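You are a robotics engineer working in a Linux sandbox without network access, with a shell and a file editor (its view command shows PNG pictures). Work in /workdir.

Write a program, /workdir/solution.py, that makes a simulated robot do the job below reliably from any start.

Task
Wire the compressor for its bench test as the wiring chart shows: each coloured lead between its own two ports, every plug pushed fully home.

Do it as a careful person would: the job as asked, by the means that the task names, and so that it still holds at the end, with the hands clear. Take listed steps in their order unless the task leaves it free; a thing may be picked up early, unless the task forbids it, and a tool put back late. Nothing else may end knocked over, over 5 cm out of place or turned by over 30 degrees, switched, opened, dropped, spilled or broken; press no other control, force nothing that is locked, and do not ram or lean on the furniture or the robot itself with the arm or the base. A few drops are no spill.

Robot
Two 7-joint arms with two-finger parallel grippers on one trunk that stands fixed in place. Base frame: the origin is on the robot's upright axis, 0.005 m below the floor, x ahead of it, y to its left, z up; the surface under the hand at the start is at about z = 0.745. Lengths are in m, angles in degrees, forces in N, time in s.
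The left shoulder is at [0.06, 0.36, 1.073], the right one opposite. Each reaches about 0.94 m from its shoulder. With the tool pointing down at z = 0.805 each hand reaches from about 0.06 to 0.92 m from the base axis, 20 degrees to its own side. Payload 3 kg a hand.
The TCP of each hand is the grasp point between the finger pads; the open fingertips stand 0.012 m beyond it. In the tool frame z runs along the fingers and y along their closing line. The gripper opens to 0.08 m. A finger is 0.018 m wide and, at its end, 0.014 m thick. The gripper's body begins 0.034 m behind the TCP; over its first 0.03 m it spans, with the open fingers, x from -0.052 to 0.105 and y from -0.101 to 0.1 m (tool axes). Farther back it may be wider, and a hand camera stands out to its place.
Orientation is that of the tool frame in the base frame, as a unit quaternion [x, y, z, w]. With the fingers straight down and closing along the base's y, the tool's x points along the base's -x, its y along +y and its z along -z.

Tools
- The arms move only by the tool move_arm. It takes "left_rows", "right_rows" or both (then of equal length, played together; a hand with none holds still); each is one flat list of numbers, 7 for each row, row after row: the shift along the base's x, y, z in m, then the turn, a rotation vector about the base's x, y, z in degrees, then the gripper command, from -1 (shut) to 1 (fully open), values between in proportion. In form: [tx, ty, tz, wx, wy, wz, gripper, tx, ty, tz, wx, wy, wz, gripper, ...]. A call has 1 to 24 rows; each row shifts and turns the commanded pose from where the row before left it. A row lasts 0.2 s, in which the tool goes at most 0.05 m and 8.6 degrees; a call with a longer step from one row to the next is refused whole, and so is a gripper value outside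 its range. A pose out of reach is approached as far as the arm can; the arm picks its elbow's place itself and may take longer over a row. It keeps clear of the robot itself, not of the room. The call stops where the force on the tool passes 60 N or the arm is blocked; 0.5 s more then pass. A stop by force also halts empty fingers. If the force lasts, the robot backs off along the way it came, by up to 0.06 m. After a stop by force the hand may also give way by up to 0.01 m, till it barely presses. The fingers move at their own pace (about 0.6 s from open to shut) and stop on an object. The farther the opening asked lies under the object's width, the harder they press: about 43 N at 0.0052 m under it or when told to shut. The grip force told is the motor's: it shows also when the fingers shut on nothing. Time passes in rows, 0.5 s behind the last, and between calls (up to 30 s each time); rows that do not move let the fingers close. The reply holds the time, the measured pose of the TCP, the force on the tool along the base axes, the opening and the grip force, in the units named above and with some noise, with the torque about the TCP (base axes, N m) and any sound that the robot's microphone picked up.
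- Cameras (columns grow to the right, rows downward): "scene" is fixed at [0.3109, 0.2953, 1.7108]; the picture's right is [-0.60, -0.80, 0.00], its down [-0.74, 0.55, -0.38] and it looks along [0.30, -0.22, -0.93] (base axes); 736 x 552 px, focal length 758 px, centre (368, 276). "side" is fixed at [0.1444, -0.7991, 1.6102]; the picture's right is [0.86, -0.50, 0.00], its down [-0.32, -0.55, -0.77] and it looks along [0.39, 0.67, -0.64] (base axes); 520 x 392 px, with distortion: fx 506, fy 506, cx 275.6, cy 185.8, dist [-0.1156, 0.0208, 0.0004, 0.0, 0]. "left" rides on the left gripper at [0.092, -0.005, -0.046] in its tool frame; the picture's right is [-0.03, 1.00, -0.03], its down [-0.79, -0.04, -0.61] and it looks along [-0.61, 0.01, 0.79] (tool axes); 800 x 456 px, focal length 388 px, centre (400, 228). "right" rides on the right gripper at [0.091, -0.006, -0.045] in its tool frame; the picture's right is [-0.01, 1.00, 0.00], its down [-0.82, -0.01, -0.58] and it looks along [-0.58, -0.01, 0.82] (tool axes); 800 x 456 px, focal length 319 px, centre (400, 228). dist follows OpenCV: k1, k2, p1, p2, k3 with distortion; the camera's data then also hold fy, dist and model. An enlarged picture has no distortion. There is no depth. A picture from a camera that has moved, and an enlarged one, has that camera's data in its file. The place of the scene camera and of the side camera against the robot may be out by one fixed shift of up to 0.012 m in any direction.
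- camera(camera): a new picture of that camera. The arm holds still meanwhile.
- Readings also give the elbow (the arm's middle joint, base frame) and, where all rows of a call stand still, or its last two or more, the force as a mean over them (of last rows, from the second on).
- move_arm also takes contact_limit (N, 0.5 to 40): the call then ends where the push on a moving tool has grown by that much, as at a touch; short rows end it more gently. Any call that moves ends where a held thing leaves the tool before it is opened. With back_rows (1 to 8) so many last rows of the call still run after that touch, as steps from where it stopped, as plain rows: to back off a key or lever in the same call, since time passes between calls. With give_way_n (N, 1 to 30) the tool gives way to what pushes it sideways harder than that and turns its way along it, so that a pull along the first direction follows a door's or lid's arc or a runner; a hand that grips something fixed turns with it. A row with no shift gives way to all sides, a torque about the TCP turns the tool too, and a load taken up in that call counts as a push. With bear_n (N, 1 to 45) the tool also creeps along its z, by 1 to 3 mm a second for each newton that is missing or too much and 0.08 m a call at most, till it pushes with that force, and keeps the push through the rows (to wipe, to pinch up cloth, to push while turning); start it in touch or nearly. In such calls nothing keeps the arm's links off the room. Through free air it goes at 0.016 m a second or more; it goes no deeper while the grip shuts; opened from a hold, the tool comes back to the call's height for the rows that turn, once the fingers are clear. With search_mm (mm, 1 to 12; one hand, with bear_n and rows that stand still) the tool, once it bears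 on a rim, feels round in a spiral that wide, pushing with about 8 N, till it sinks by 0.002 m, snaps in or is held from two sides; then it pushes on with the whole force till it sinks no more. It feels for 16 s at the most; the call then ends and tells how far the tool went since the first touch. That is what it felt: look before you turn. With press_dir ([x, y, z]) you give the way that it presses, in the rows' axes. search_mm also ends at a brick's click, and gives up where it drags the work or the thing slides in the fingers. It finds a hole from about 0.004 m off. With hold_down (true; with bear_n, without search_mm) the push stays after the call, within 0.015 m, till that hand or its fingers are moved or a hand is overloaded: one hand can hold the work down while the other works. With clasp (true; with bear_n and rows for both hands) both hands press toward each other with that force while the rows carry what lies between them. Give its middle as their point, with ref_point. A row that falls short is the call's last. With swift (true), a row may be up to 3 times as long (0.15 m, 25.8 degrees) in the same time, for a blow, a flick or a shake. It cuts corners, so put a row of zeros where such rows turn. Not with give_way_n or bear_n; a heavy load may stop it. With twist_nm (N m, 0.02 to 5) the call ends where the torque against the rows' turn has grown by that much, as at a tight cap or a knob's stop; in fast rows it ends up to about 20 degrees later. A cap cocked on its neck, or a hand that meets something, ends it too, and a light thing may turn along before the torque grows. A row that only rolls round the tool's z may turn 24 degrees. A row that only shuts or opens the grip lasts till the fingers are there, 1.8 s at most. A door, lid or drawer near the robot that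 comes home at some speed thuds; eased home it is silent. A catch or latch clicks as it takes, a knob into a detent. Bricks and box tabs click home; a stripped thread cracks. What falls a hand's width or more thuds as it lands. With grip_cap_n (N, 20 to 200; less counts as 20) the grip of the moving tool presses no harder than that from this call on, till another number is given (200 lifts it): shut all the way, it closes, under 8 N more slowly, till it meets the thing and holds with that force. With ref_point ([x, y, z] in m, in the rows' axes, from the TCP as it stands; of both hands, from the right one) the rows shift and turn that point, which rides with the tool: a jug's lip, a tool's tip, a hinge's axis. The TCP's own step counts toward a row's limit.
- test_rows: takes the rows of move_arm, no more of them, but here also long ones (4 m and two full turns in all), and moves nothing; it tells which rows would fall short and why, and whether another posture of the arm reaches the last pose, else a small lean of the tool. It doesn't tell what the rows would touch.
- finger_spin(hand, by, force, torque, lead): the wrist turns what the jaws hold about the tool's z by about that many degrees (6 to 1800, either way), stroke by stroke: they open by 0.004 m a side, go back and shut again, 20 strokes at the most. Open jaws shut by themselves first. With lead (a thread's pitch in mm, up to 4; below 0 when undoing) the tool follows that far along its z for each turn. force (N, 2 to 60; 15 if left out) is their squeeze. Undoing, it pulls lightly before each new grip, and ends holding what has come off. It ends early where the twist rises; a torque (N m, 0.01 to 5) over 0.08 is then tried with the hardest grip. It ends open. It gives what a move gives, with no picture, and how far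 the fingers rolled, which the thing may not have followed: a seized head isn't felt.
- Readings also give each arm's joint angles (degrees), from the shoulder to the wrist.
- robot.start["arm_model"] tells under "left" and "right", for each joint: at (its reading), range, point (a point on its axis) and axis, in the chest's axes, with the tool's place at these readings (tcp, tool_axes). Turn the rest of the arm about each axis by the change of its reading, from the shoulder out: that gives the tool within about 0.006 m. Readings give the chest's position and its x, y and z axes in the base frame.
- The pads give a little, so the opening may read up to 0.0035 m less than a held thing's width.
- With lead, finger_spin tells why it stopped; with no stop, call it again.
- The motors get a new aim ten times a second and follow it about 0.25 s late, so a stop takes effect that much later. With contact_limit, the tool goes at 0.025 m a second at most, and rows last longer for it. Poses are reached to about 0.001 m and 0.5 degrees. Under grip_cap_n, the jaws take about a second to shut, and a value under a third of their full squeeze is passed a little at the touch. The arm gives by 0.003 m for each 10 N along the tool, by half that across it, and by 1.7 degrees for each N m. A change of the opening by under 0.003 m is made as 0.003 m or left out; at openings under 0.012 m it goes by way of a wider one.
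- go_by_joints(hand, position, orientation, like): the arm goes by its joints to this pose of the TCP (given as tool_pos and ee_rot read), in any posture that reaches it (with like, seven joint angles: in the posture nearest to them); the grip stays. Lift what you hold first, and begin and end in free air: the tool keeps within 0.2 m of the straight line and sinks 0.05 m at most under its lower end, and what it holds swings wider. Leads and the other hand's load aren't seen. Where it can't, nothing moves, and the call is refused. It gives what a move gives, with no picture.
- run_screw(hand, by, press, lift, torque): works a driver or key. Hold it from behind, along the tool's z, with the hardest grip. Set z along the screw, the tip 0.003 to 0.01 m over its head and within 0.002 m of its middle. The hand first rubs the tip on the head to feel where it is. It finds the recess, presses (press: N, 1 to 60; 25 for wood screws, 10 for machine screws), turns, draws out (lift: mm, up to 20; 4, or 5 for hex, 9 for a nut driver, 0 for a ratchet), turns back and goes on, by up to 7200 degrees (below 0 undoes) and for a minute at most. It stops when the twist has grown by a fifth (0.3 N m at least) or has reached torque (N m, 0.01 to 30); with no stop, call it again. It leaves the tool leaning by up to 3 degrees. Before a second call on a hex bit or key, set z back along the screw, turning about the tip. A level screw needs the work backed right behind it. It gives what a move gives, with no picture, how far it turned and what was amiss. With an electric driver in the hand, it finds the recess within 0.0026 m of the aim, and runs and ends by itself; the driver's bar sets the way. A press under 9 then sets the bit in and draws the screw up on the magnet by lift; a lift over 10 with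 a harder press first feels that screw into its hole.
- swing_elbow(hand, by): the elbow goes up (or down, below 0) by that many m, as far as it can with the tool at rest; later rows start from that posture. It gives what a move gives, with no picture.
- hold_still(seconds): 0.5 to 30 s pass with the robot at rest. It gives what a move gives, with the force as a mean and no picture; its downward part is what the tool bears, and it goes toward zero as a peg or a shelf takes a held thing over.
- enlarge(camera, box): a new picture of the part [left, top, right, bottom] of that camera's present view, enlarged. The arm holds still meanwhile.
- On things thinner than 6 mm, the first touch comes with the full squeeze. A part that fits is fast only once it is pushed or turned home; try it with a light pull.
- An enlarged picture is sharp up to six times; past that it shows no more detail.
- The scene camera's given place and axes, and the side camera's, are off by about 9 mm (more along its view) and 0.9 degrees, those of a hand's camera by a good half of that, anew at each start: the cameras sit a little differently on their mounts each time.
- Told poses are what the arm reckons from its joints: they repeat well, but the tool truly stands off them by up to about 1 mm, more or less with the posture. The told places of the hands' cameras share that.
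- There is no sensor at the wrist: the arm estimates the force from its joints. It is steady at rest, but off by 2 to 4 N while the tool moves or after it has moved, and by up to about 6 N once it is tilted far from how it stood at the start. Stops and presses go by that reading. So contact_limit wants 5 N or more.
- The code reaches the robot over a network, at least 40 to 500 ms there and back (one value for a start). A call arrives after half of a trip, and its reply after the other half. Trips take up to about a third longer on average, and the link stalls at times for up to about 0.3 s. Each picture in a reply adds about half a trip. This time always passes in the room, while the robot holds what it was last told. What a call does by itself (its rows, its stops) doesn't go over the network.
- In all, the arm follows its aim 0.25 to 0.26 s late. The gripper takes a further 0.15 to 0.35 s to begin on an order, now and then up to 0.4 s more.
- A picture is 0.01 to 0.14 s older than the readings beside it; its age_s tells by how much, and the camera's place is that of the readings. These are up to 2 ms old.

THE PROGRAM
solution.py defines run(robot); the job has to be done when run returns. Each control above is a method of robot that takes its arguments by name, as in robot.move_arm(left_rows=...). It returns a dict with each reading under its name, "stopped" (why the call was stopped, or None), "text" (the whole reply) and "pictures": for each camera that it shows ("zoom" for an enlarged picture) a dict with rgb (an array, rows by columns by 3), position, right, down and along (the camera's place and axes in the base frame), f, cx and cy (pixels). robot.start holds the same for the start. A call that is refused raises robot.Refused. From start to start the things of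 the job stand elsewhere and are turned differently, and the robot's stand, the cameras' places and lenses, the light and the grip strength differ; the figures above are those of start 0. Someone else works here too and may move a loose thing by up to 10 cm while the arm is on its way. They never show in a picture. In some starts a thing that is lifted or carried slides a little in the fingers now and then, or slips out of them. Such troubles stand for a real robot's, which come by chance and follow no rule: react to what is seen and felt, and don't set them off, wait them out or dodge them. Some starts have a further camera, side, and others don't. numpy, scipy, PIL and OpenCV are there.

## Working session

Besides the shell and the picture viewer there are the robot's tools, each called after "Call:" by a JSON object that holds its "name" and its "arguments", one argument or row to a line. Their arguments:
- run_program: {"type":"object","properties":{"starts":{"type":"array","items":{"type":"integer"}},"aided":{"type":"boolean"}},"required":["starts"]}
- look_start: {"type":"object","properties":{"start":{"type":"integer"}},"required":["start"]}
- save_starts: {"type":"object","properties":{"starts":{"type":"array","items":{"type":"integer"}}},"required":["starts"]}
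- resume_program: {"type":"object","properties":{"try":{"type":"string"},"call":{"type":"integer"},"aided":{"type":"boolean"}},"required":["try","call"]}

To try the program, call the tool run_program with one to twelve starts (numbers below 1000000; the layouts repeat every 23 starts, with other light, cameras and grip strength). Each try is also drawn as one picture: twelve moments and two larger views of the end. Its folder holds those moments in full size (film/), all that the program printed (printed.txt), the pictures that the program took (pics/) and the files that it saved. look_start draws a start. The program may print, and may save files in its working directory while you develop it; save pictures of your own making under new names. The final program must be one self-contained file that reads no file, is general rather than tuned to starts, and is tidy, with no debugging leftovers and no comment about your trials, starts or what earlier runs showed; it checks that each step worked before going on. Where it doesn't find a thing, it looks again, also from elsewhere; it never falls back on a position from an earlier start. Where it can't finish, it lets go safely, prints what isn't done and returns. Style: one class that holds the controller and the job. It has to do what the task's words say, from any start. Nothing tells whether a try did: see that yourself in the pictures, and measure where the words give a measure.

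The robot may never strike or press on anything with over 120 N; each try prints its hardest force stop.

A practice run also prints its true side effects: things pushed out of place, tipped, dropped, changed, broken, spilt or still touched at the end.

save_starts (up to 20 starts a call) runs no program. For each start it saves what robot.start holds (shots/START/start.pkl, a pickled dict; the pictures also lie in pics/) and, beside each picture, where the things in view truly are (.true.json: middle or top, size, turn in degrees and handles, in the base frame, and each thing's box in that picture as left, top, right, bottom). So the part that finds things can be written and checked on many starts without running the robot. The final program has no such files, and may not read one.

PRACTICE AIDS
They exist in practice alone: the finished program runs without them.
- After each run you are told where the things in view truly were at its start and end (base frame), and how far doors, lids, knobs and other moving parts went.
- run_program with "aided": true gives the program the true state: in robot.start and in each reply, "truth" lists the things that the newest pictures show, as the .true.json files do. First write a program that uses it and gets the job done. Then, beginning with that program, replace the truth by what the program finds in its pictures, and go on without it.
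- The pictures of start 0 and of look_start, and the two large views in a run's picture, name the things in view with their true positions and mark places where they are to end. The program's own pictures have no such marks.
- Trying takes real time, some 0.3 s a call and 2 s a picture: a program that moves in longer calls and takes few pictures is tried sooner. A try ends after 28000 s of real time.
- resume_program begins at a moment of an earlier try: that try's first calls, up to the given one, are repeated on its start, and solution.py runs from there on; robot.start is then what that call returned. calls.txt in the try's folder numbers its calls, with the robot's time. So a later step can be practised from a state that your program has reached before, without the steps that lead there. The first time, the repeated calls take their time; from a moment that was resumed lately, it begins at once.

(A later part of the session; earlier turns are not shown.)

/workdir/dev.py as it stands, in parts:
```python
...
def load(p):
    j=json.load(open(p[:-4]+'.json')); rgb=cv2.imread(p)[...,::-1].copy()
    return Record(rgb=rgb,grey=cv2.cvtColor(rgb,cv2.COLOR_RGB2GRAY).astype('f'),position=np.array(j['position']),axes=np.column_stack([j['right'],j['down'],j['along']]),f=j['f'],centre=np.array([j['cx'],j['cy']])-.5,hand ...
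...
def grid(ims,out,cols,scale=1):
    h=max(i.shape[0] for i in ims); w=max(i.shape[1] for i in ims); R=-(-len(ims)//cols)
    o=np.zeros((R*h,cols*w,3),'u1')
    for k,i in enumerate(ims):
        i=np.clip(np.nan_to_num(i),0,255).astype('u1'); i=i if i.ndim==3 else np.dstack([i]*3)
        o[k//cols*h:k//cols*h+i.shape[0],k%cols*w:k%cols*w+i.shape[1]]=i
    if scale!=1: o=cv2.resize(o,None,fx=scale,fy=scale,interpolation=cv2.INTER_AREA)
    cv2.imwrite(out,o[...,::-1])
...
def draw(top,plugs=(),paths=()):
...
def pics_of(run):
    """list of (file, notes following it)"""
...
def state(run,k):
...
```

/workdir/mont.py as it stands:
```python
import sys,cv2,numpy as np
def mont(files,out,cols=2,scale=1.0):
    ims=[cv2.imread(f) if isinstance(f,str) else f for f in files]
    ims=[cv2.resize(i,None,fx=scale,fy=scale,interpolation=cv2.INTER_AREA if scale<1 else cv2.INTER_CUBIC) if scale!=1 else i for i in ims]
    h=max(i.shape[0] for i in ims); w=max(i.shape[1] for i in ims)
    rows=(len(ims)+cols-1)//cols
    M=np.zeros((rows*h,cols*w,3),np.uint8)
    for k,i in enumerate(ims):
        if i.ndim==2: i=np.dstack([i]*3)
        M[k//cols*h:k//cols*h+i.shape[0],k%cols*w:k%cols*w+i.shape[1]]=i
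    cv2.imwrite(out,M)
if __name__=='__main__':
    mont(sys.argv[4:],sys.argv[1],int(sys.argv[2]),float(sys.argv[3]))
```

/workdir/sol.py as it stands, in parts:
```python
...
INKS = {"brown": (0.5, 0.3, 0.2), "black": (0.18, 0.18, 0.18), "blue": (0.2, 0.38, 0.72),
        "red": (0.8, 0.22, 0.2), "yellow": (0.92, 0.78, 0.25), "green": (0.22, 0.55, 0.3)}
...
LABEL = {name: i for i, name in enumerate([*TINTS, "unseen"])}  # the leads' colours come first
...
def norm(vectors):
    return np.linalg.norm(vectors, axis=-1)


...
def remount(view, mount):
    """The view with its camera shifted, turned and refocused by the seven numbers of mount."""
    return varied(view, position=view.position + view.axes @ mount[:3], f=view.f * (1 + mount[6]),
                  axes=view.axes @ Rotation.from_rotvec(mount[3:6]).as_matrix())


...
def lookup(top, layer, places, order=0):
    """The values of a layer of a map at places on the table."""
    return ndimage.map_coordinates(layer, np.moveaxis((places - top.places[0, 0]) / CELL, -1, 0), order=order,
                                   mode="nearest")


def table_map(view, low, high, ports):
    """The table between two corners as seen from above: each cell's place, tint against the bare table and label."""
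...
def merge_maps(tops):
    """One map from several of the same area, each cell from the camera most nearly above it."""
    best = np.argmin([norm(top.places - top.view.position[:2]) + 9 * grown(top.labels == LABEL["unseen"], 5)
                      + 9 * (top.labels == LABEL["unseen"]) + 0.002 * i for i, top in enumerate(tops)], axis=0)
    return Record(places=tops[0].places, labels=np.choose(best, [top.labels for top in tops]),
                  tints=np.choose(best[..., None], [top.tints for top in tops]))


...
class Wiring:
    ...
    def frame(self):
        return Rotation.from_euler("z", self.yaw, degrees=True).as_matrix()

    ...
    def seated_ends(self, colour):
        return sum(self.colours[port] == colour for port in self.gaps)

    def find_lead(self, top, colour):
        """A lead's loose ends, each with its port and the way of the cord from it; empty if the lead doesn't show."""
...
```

View /workdir/v/b.png

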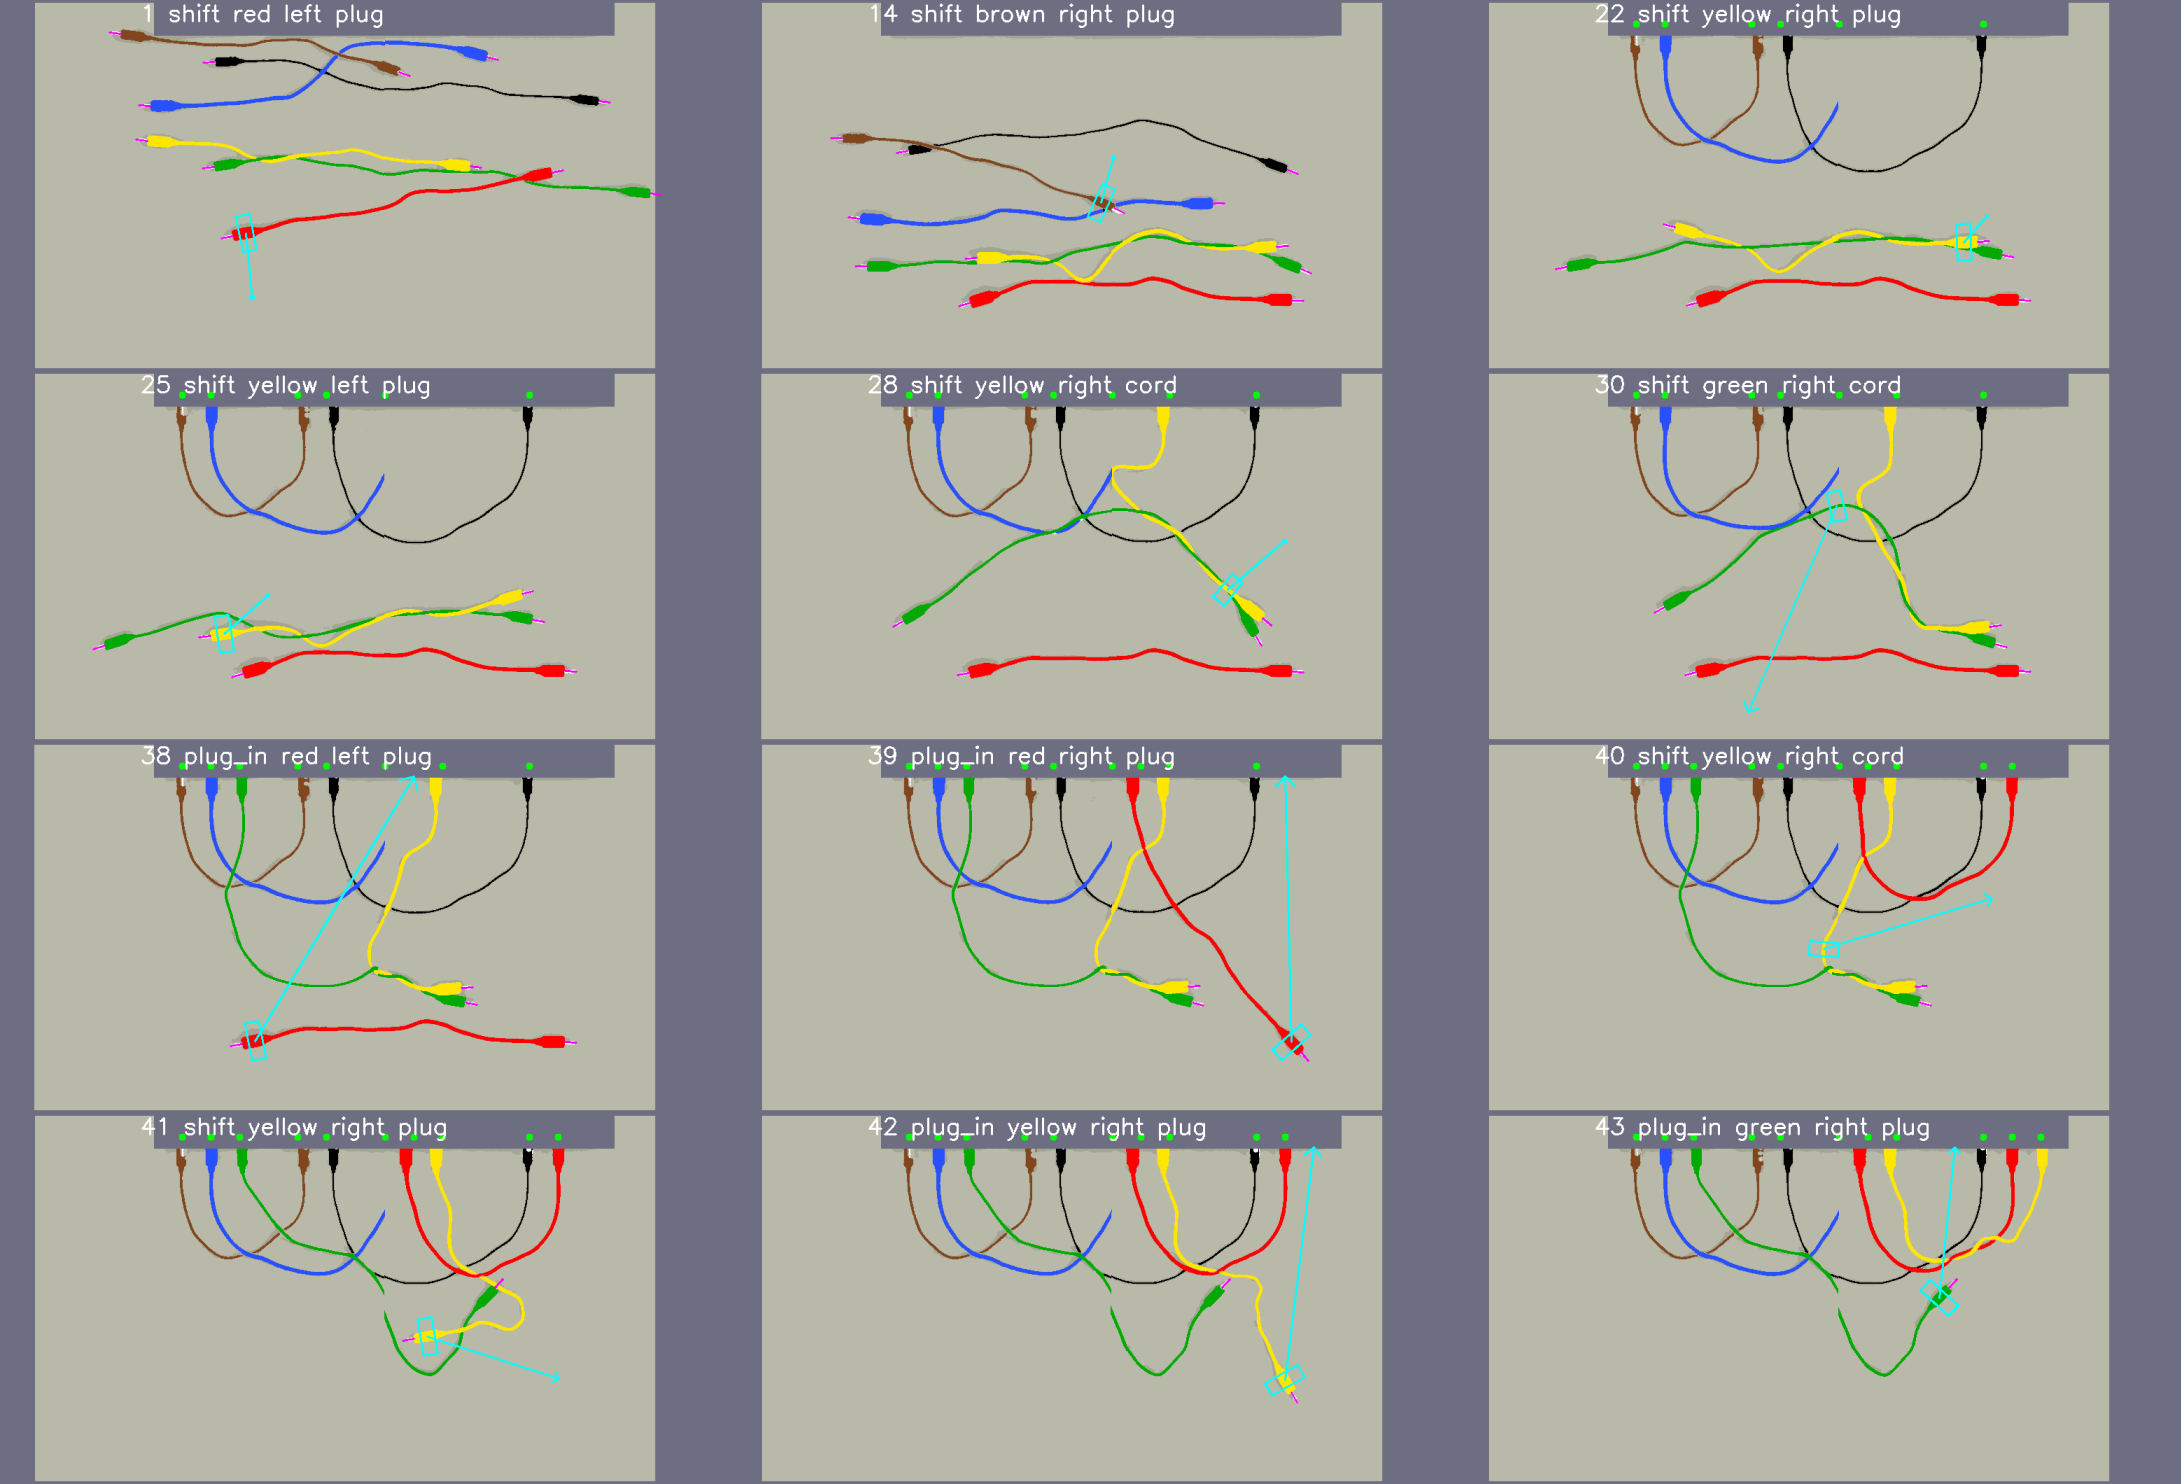

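```bash
cd /workdir && python3 mont.py v/b.png 3 .7 runs/014_start77/map{03,04,05,06,07,08}.png runs/014_start73/map{01,12,18,24,28,32}.png
```

```text
(no output)
```

View /workdir/v/b.png

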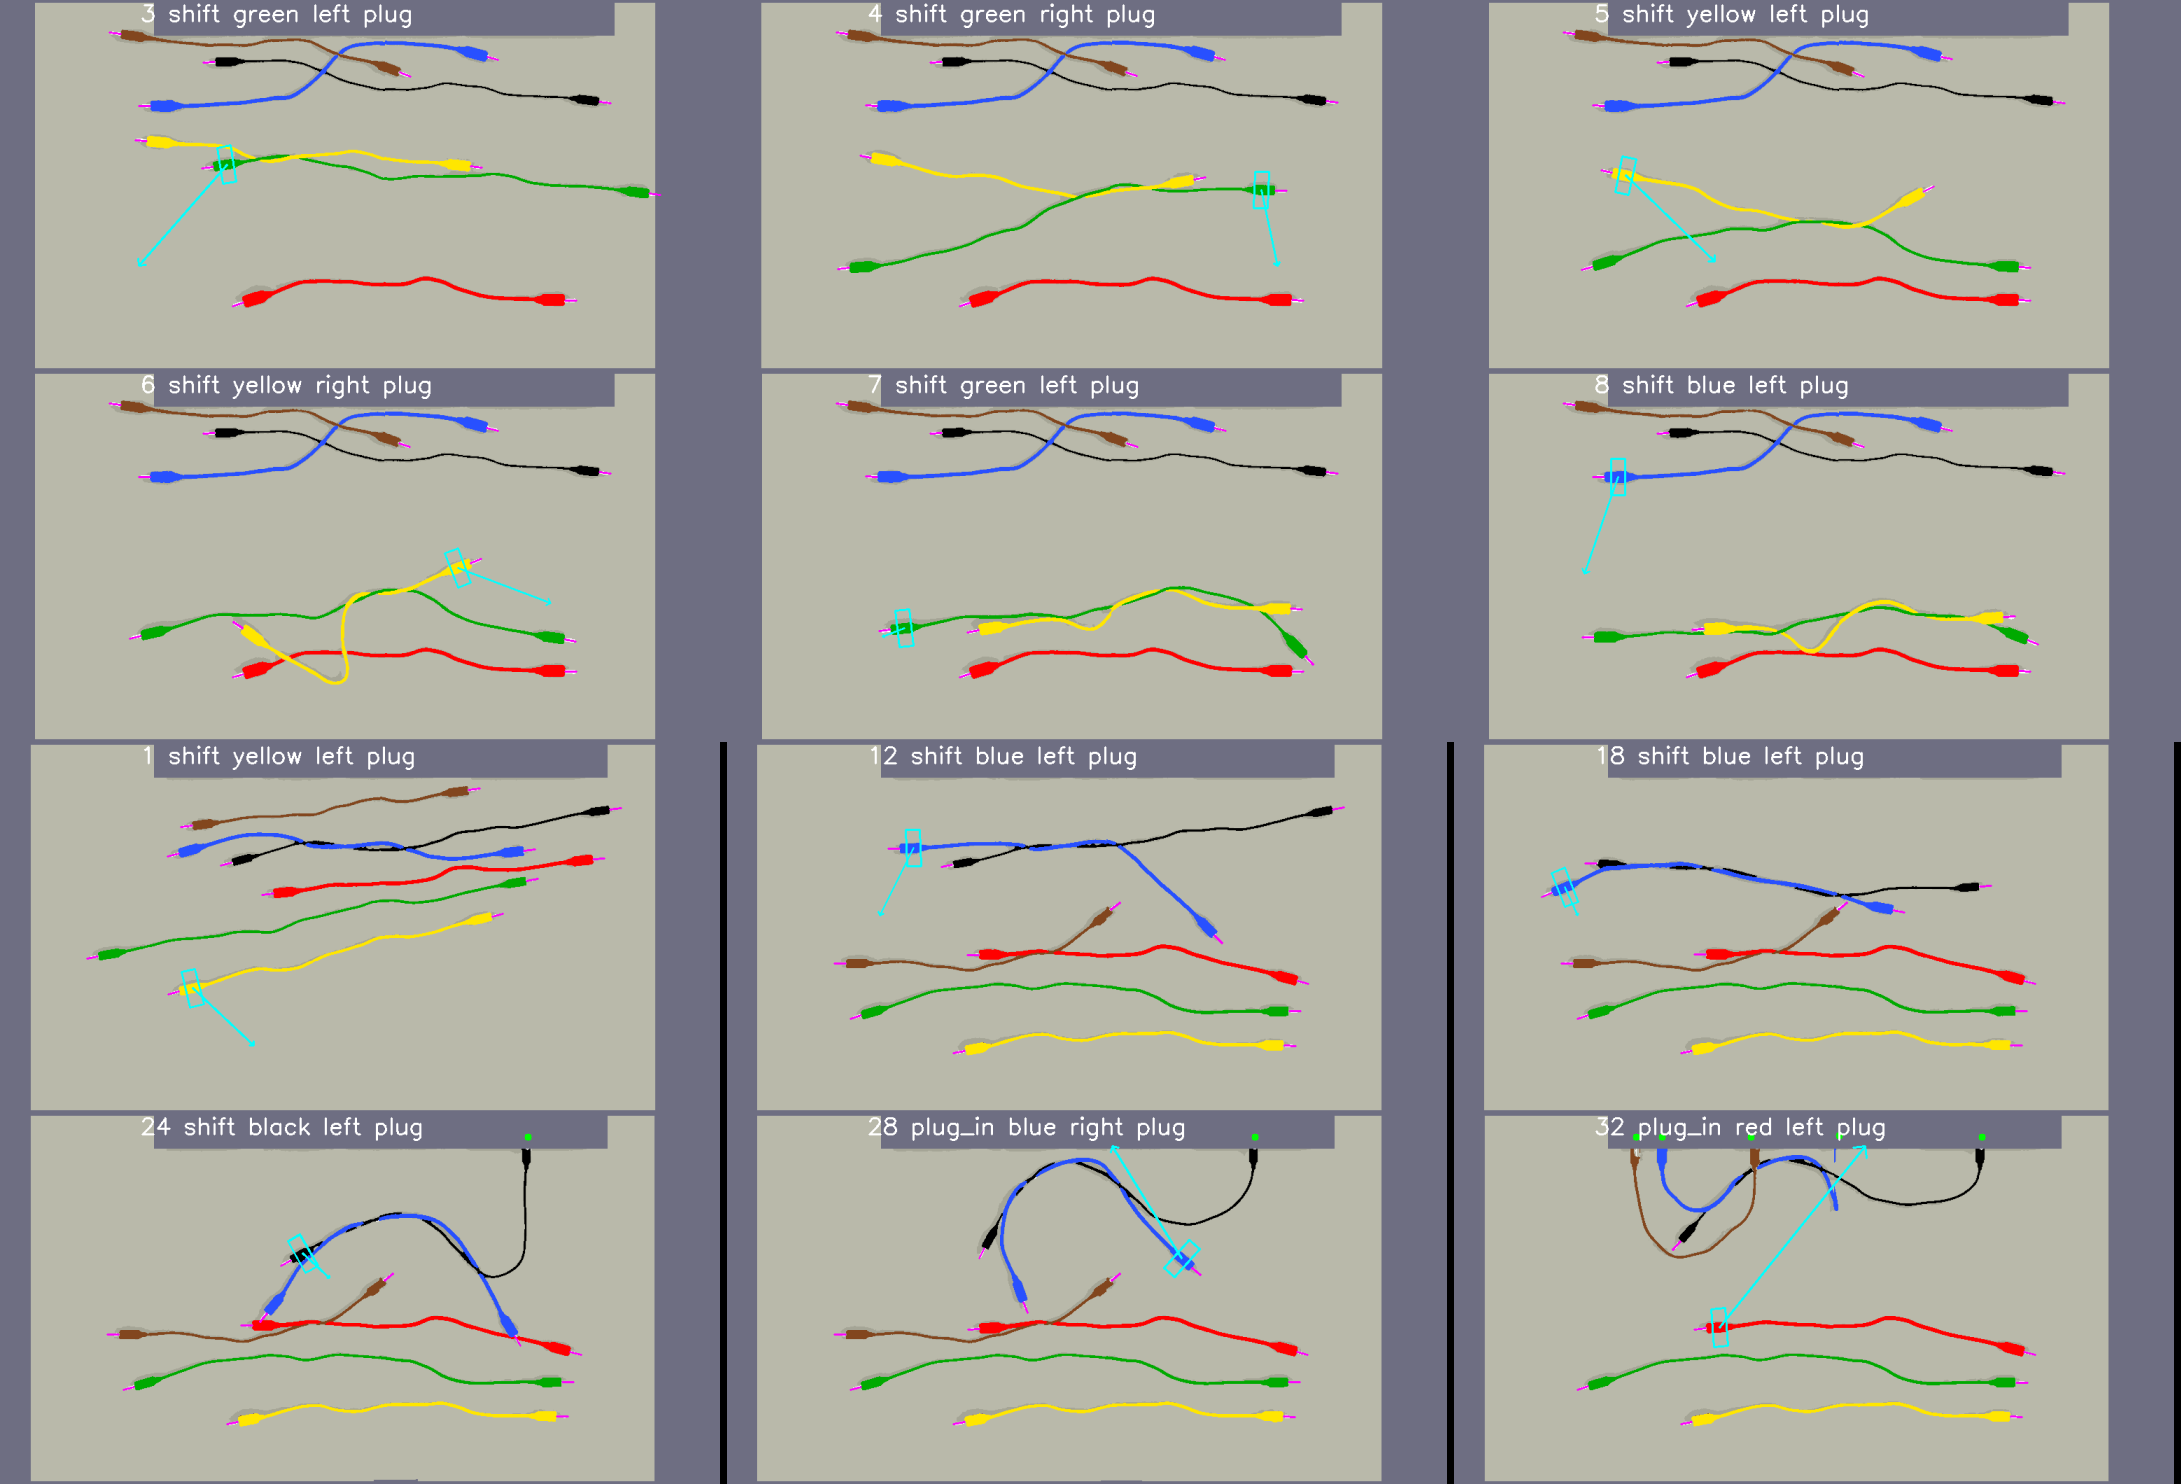

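```bash
cd /workdir && ls runs/014_start77/film | tr '\n' ' '; python3 - <<'E'
from dev import *
P=pics_of('014_start77'); last=''
for f,n in P:
    if 'STEP 40' in last and 'refit' in n: print(f); g=f
    if 'STEP' in n: last=n
fs=sorted(glob.glob('runs/014_start77/film/*.png')); print([cv2.imread(f).shape for f in fs][-4:])
a=cv2.imread(fs[10])[...,::-1]; b=cv2.imread(g)[...,::-1]
grid([a,b],'v/a.png',2)
E
```

```text
00_0s.png 01_50s.png 02_100s.png 03_184s.png 04_288s.png 05_450s.png 06_652s.png 07_818s.png 08_1015s.png 09_1315s.png 10_1628s.png 11_1993s.png runs/014_start77/pics/1133_right.png
[(400, 640, 3), (400, 640, 3), (400, 640, 3), (400, 640, 3)]
```

View /workdir/v/a.png

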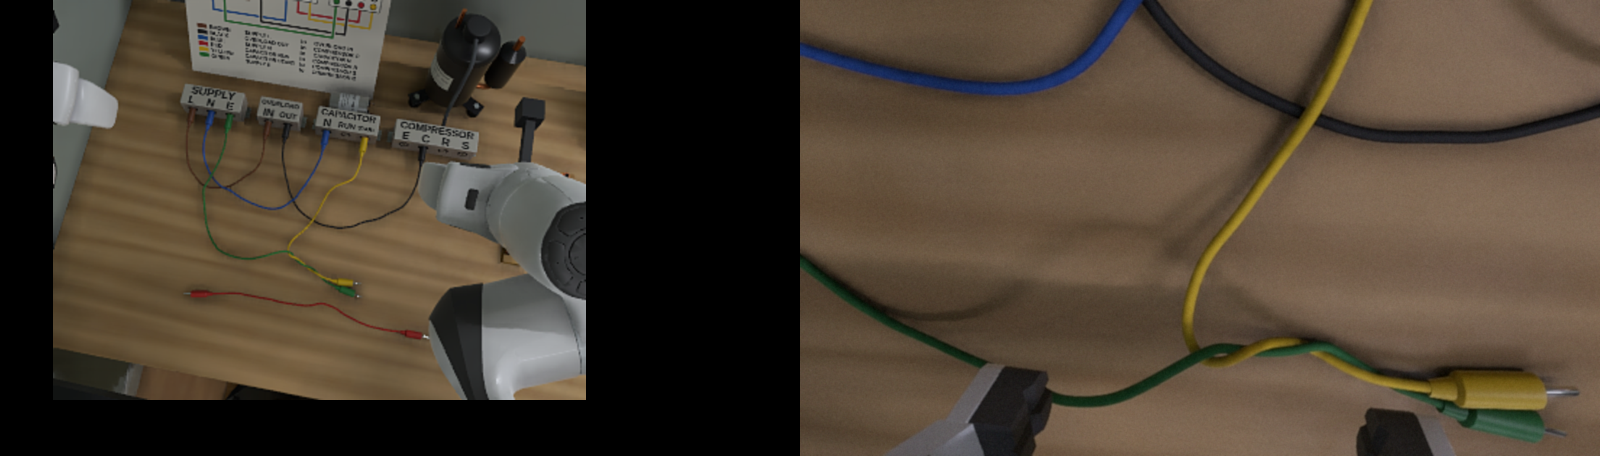

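```bash
cd /workdir && cat > t29.py <<'E'
from dev import *
from sol import *
import sys,re,os
from multiprocessing import Pool
def seq(top,a,b):
    """crossings along a: list of (index on a, colour on top, length)"""
    ev=[]
    for u,o in((a,b),(b,a)):
        cov=(lookup(top,top.labels,u.way)==LABEL[o.colour])&(norm(u.way[:,None]-o.way).min(1)<.004)
        lab,n=ndimage.label(cov)
        for k in range(1,n+1):
            p=u.way[lab==k].mean(0); ev.append((int(norm(a.way-p).argmin()),o.colour[:3],int((lab==k).sum())))
    return sorted(ev)
def sides(a,b):
    d=a.way[:,None]-b.way; j=norm(d).argmin(1); t=np.gradient(b.way,axis=0)[j]; t/=norm(t)[:,None]+1e-9; o=a.way-b.way[j]
    s=t[:,0]*o[:,1]-t[:,1]*o[:,0]; ok=(abs(s)>.0015)&(norm(o)<.02)&(j>0)&(j<len(b.way)-1); i=np.flatnonzero(ok)
    c=np.flatnonzero(np.diff(np.sign(s[i]))); return ((i[c]+i[c+1])//2).tolist()
def one(arg):
    run,k=arg; w,top=state(run,k); L=[w.find_lead(top,c) for c in INKS]; L=[l[0] for l in L if l]; out=[]
    for a,b in itertools.combinations(L,2):
        s=seq(top,a,b); z=sides(a,b)
        if len({e[1] for e in s})>1 or len(z)>1: out.append((a.colour,b.colour,' '.join('%d%s%d'%e for e in s),z))
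    return run,len(glob.glob(f'runs/{run}/state*')),out
if __name__=='__main__':
    runs=[r[5:] for r in sorted(glob.glob('runs/%s*'%sys.argv[1])) if os.path.exists(r+'/state01.pkl')]
    R=Pool(6).map(one,[(r,1) for r in runs])
    print('plain',[n for r,n,o in R if not o])
    for r,n,o in R:
        if o: print(r,n,*o)
E
OMP_NUM_THREADS=1 python3 t29.py '01[1234]'
```

```text
plain [34, 25, 30, 26, 26, 24, 61, 40, 27, 36, 25, 31, 31, 25, 26, 26, 33, 26, 23, 26, 24, 25]
011_start24 44 ('black', 'blue', '81blu6 144blu2 147bla1 181blu13', [81, 146, 182])
011_start36 51 ('black', 'blue', '26bla6 84bla3 127blu9', [26, 83, 126])
012_start49 61 ('red', 'green', '79red10 87gre2', [86])
012_start50 34 ('black', 'blue', '45blu5 70blu20 112blu5 116blu2', [44, 77, 113])
012_start51 28 ('black', 'blue', '128blu75', [93, 123, 155])
012_start52 34 ('yellow', 'green', '132gre4 158yel10 176gre3', [132, 156, 176])
012_start54 36 ('yellow', 'green', '71gre4 94yel7', [71, 93])
012_start55 28 ('red', 'green', '41gre4 92gre3', [41, 92])
013_start63 24 ('yellow', 'green', '133gre3 145gre2', [133, 145])
014_start70 24 ('black', 'blue', '95blu8 140bla3 178blu11', [95, 140, 177])
014_start73 43 ('black', 'blue', '43bla2 71blu16 115bla3', [43, 71, 115])
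014_start75 30 ('yellow', 'green', '130gre4 158yel7 176gre4', [131, 159, 175])
014_start77 43 ('yellow', 'green', '71gre5 93yel6', [71, 93])
014_start78 27 ('red', 'green', '42gre5 94gre4', [41, 94])
```

```bash
cd /workdir && python3 - <<'E'
from dev import *
ims=[]
for r in '011_start24 014_start70 011_start36 014_start75 012_start54 012_start50'.split():
    w,top=state(r,1); im=draw(top)[20:400,40:980]; ims.append(im)
grid(ims,'v/a.png',2,1)
E
```

```text
(no output)
```

View /workdir/v/a.png

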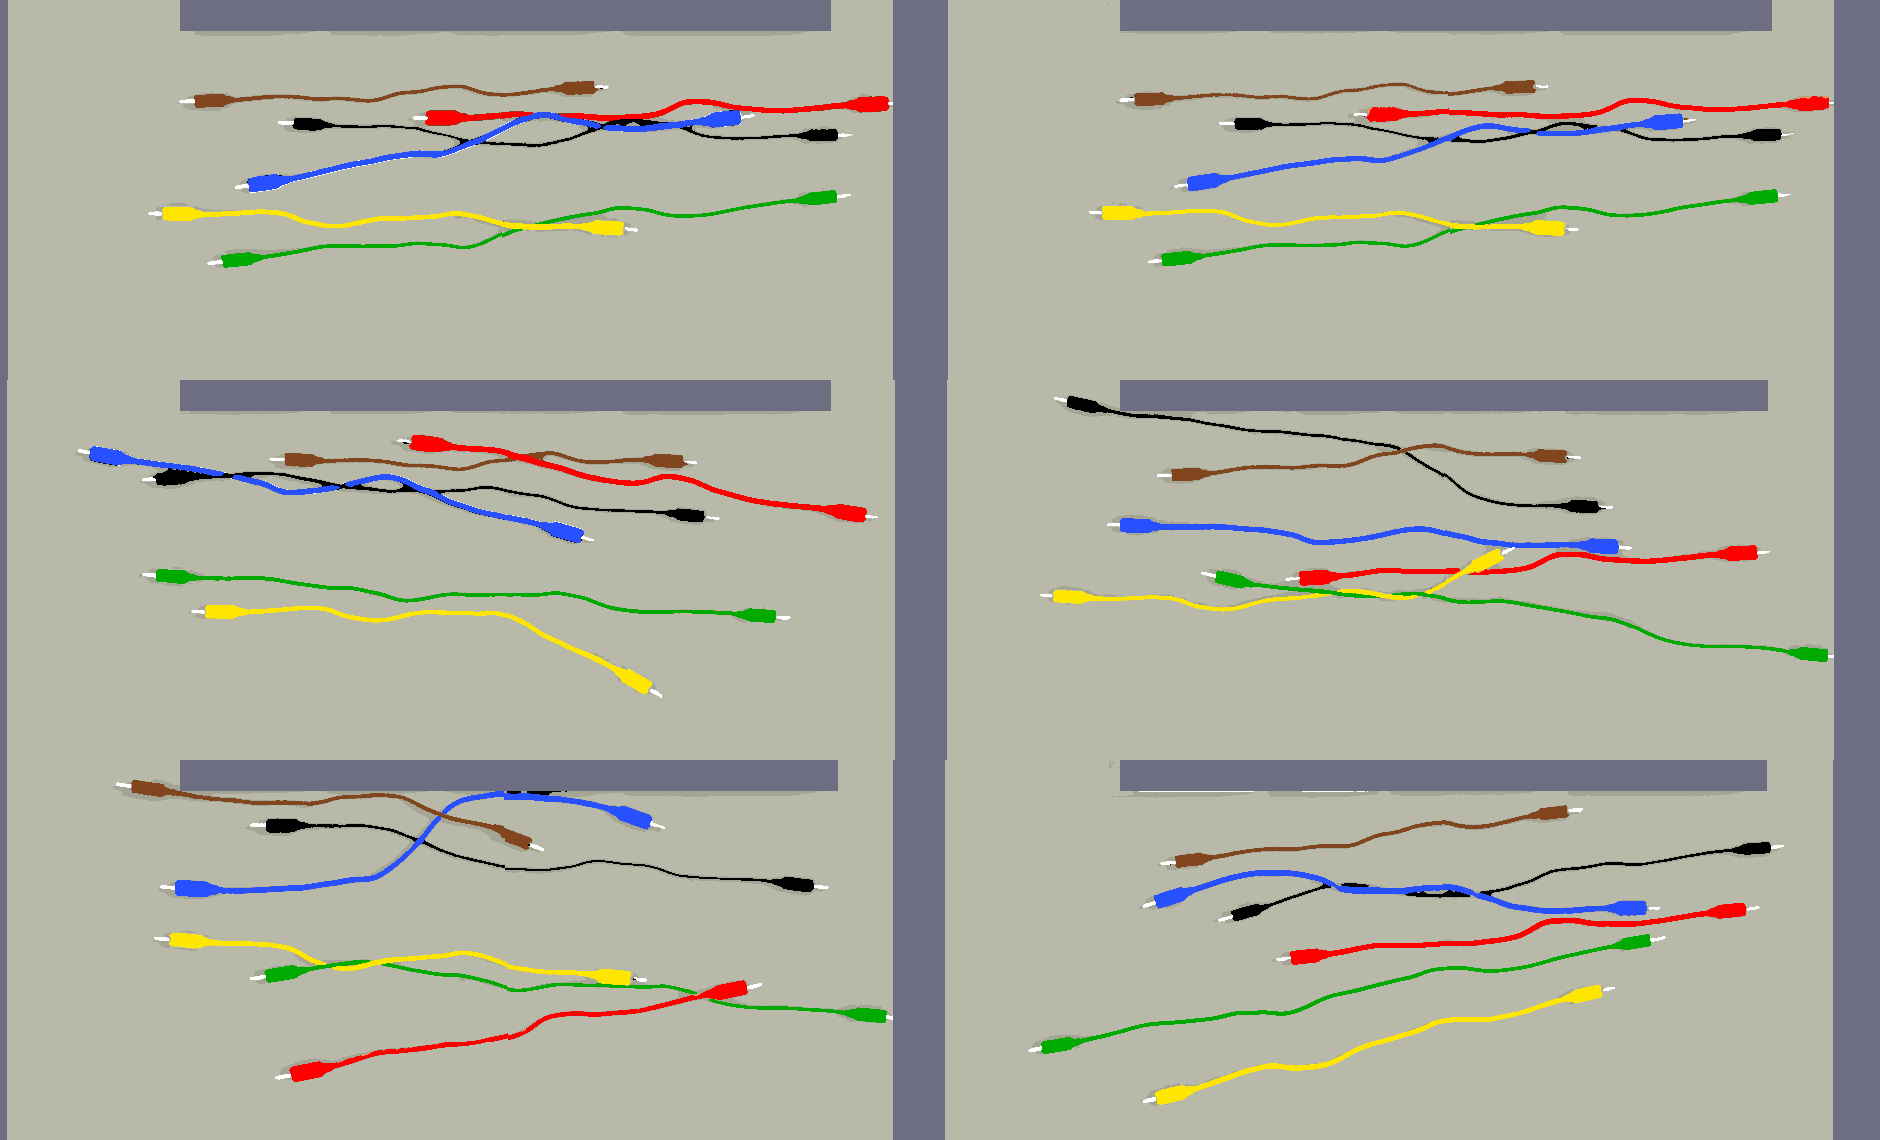

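```bash
cd /workdir && cp -r src src_014 && cat >> dev.py <<'E'
def surveyed(run,k,P=None):
    import sol
    w,old=state(run,k); P=P or pics_of(run)
    i=[i for i,(f,n) in enumerate(P) if '## STEP %d '%k in n][0]; tops=[]
    for (f,_),h in zip(P[i-3:i+1],['left','right']*2):
        v=load(f); v.hand=h; v.rgb=v.rgb.astype('f'); v.position=(v.position-w.origin)@w.frame(); v.axes=w.frame().T@v.axes; v=sol.remount(v,w.mounts[h]); v.fingers=np.zeros((0,10,3))
        tops.append(sol.table_map(v,np.array([-0.48,w.ports[-1,1]-0.2]),np.array([0.05,0.26]),w.ports))
    top=sol.merge_maps(tops); top.labels=old.labels
    return w,top
E
cat > t30.py <<'E'
from dev import *
import sys,os,re
from multiprocessing import Pool
def one(run):
    P=pics_of(run)
    for k in sorted(int(m) for f,n in P for m in re.findall(r'## STEP (\d+) ',n)):
        out=f'/tmp/tops/{run}_{k:02d}.pkl'
        if os.path.exists(out): continue
        w,top=surveyed(run,k,P)
        from sol import INKS
        leads=[w.find_lead(top,c) for c in INKS if w.seated_ends(c)<2]
        pickle.dump((top.tints.astype('f2'),{l[0].colour:l[0].way[::l[0].side] for l in leads if l}),open(out,'wb'))
os.makedirs('/tmp/tops',exist_ok=True)
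Pool(8).map(one,[r[5:] for a in sys.argv[1:] for r in sorted(glob.glob('runs/%s*'%a))],1)
E
nproc; df -h /tmp | tail -1; time OMP_NUM_THREADS=1 python3 t30.py 014 011_start24 011_start36 012_start5[0124]
```

```text
2
/dev/vda        252G  5.9G   76G   8% /
real	9m4.127s
user	17m3.306s
sys	0m25.950s
```

```bash
cd /workdir && cat > t31.py <<'E'
from dev import *
from sol import *
import sys
def cross_list(top,way,other):
    nearest=norm(way[:,None]-other).argmin(axis=1)
    gap,along=way-other[nearest],np.gradient(other,0.002,axis=0)[nearest]
    aside=along[:,0]*gap[:,1]-along[:,1]*gap[:,0]
    beside=np.flatnonzero((np.abs(aside)>0.0015)&(nearest>0)&(nearest<len(other)-1))
    own,foreign=(np.column_stack([lookup(top,top.tints[...,i],cord,1) for i in range(3)]) for cord in (way,other))
    a,b=np.median(own,axis=0),np.median(foreign,axis=0)
    out=[]
    for i,j in zip(beside,beside[1:]):
        if aside[i]*aside[j]<0 and norm(gap[i])<0.005:
            k=np.arange(i,j+1); wt=np.exp(-(aside[k]/.001)**2)+1e-6
            u=np.average(((own[k]+foreign[nearest[k]])/2-b)@(a-b)/((a-b)@(a-b)),weights=wt)
            out.append(((i+j)//2,u))
    return out
U=[]; lastrun=None
for f in sorted(glob.glob('/tmp/tops/*.pkl')):
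    run,k=f[10:-7],int(f[-6:-4]); w,top=state(run,k); t,ways=pickle.load(open(f,'rb')); top.tints=t.astype('f')
    if run!=lastrun: prev={}; lastrun=run; print('\n'+run[9:],end=': ')
    for a,b in itertools.combinations(ways,2):
        c=cross_list(top,ways[a],ways[b]); U+=[u for _,u in c]
        s=''.join('OU'[int(u<.5)] if abs(u-.5)>.12 else 'ou'[int(u<.5)] for _,u in c)
        if s!=prev.get((a,b),'') and (len(set(s.upper()))>1 or (a,b) in prev):
            prev[a,b]=s; print(f'{k}{"w" if w.gaps else ""}:{a[:3]}/{b[:3]}={s}',end=' ')
print(); print(np.histogram(U,np.arange(-.3,1.31,.1))[0])
E
python3 t31.py
```

```text
24: 1:bla/blu=UOU 13:bla/blu=UO 
36: 1:bla/blu=OOU 6:bla/blu=UO 7:bla/blu= 
50: 1:bla/blu=OUO 3:bla/blu=OUo 4:bla/blu=OUO 5:bla/blu=OUo 6:bla/blu=OUO 14:bla/blu=OUo 15:bla/blu=UOUO 18:bla/blu=UOUu 19:bla/blu=UOUO 
51: 10:bla/blu=OU 12:bro/blu=UO 18w:bla/blu= 
52: 1:yel/gre=UOU 2:yel/gre=OU 4:yel/gre=U 24w:yel/gre=OU 27w:yel/gre=OUO 28w:yel/gre=OU 30w:yel/gre=OUO 31w:yel/gre=OU 33w:yel/gre=O 
54: 1:yel/gre=UO 6:yel/gre=OUO 7:yel/gre=OOUO 10:yel/gre=UO 
58: 
69: 17:bro/bla=UUO 18:bro/bla= 19w:bro/bla=UU 
70: 1:bla/blu=UOU 12:bla/blu=UO 
71: 
72: 
73: 1:bla/blu=OUO 13:bla/blu=UOUO 18:bla/blu=UoUO 19:bla/blu=UOUO 21:bla/blu=UOUUUO 22:bla/blu=UOUO 29w:bla/blu=UOU 
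74: 10:bla/blu=OU 13:bro/blu=UO 16w:bla/blu=oU 17w:bla/blu= 
75: 1:yel/gre=UOU 2:yel/gre=OU 4:yel/gre=U 23w:yel/gre=OU 25w:yel/gre=O 26w:yel/gre= 
76: 
77: 1:yel/gre=UO 6:yel/gre=OUO 8:yel/gre=UOUO 25w:yel/gre=OUOUO 26w:yel/gre=UOUO 31w:yel/gre=UO 36w:yel/gre=UOUO 37w:yel/gre=UO 41w:yel/gre= 
78: 
79: 
[  0  22 135 275  46   5   0   1   3  16  50 130 325 179   0   0]
```

```bash
cd /workdir && python3 mont.py v/b.png 3 .6 runs/014_start75/map{02,03,04,22,23,24}.png runs/014_start74/map{09,10,11,12,13,15}.png
```

```text
(no output)
```

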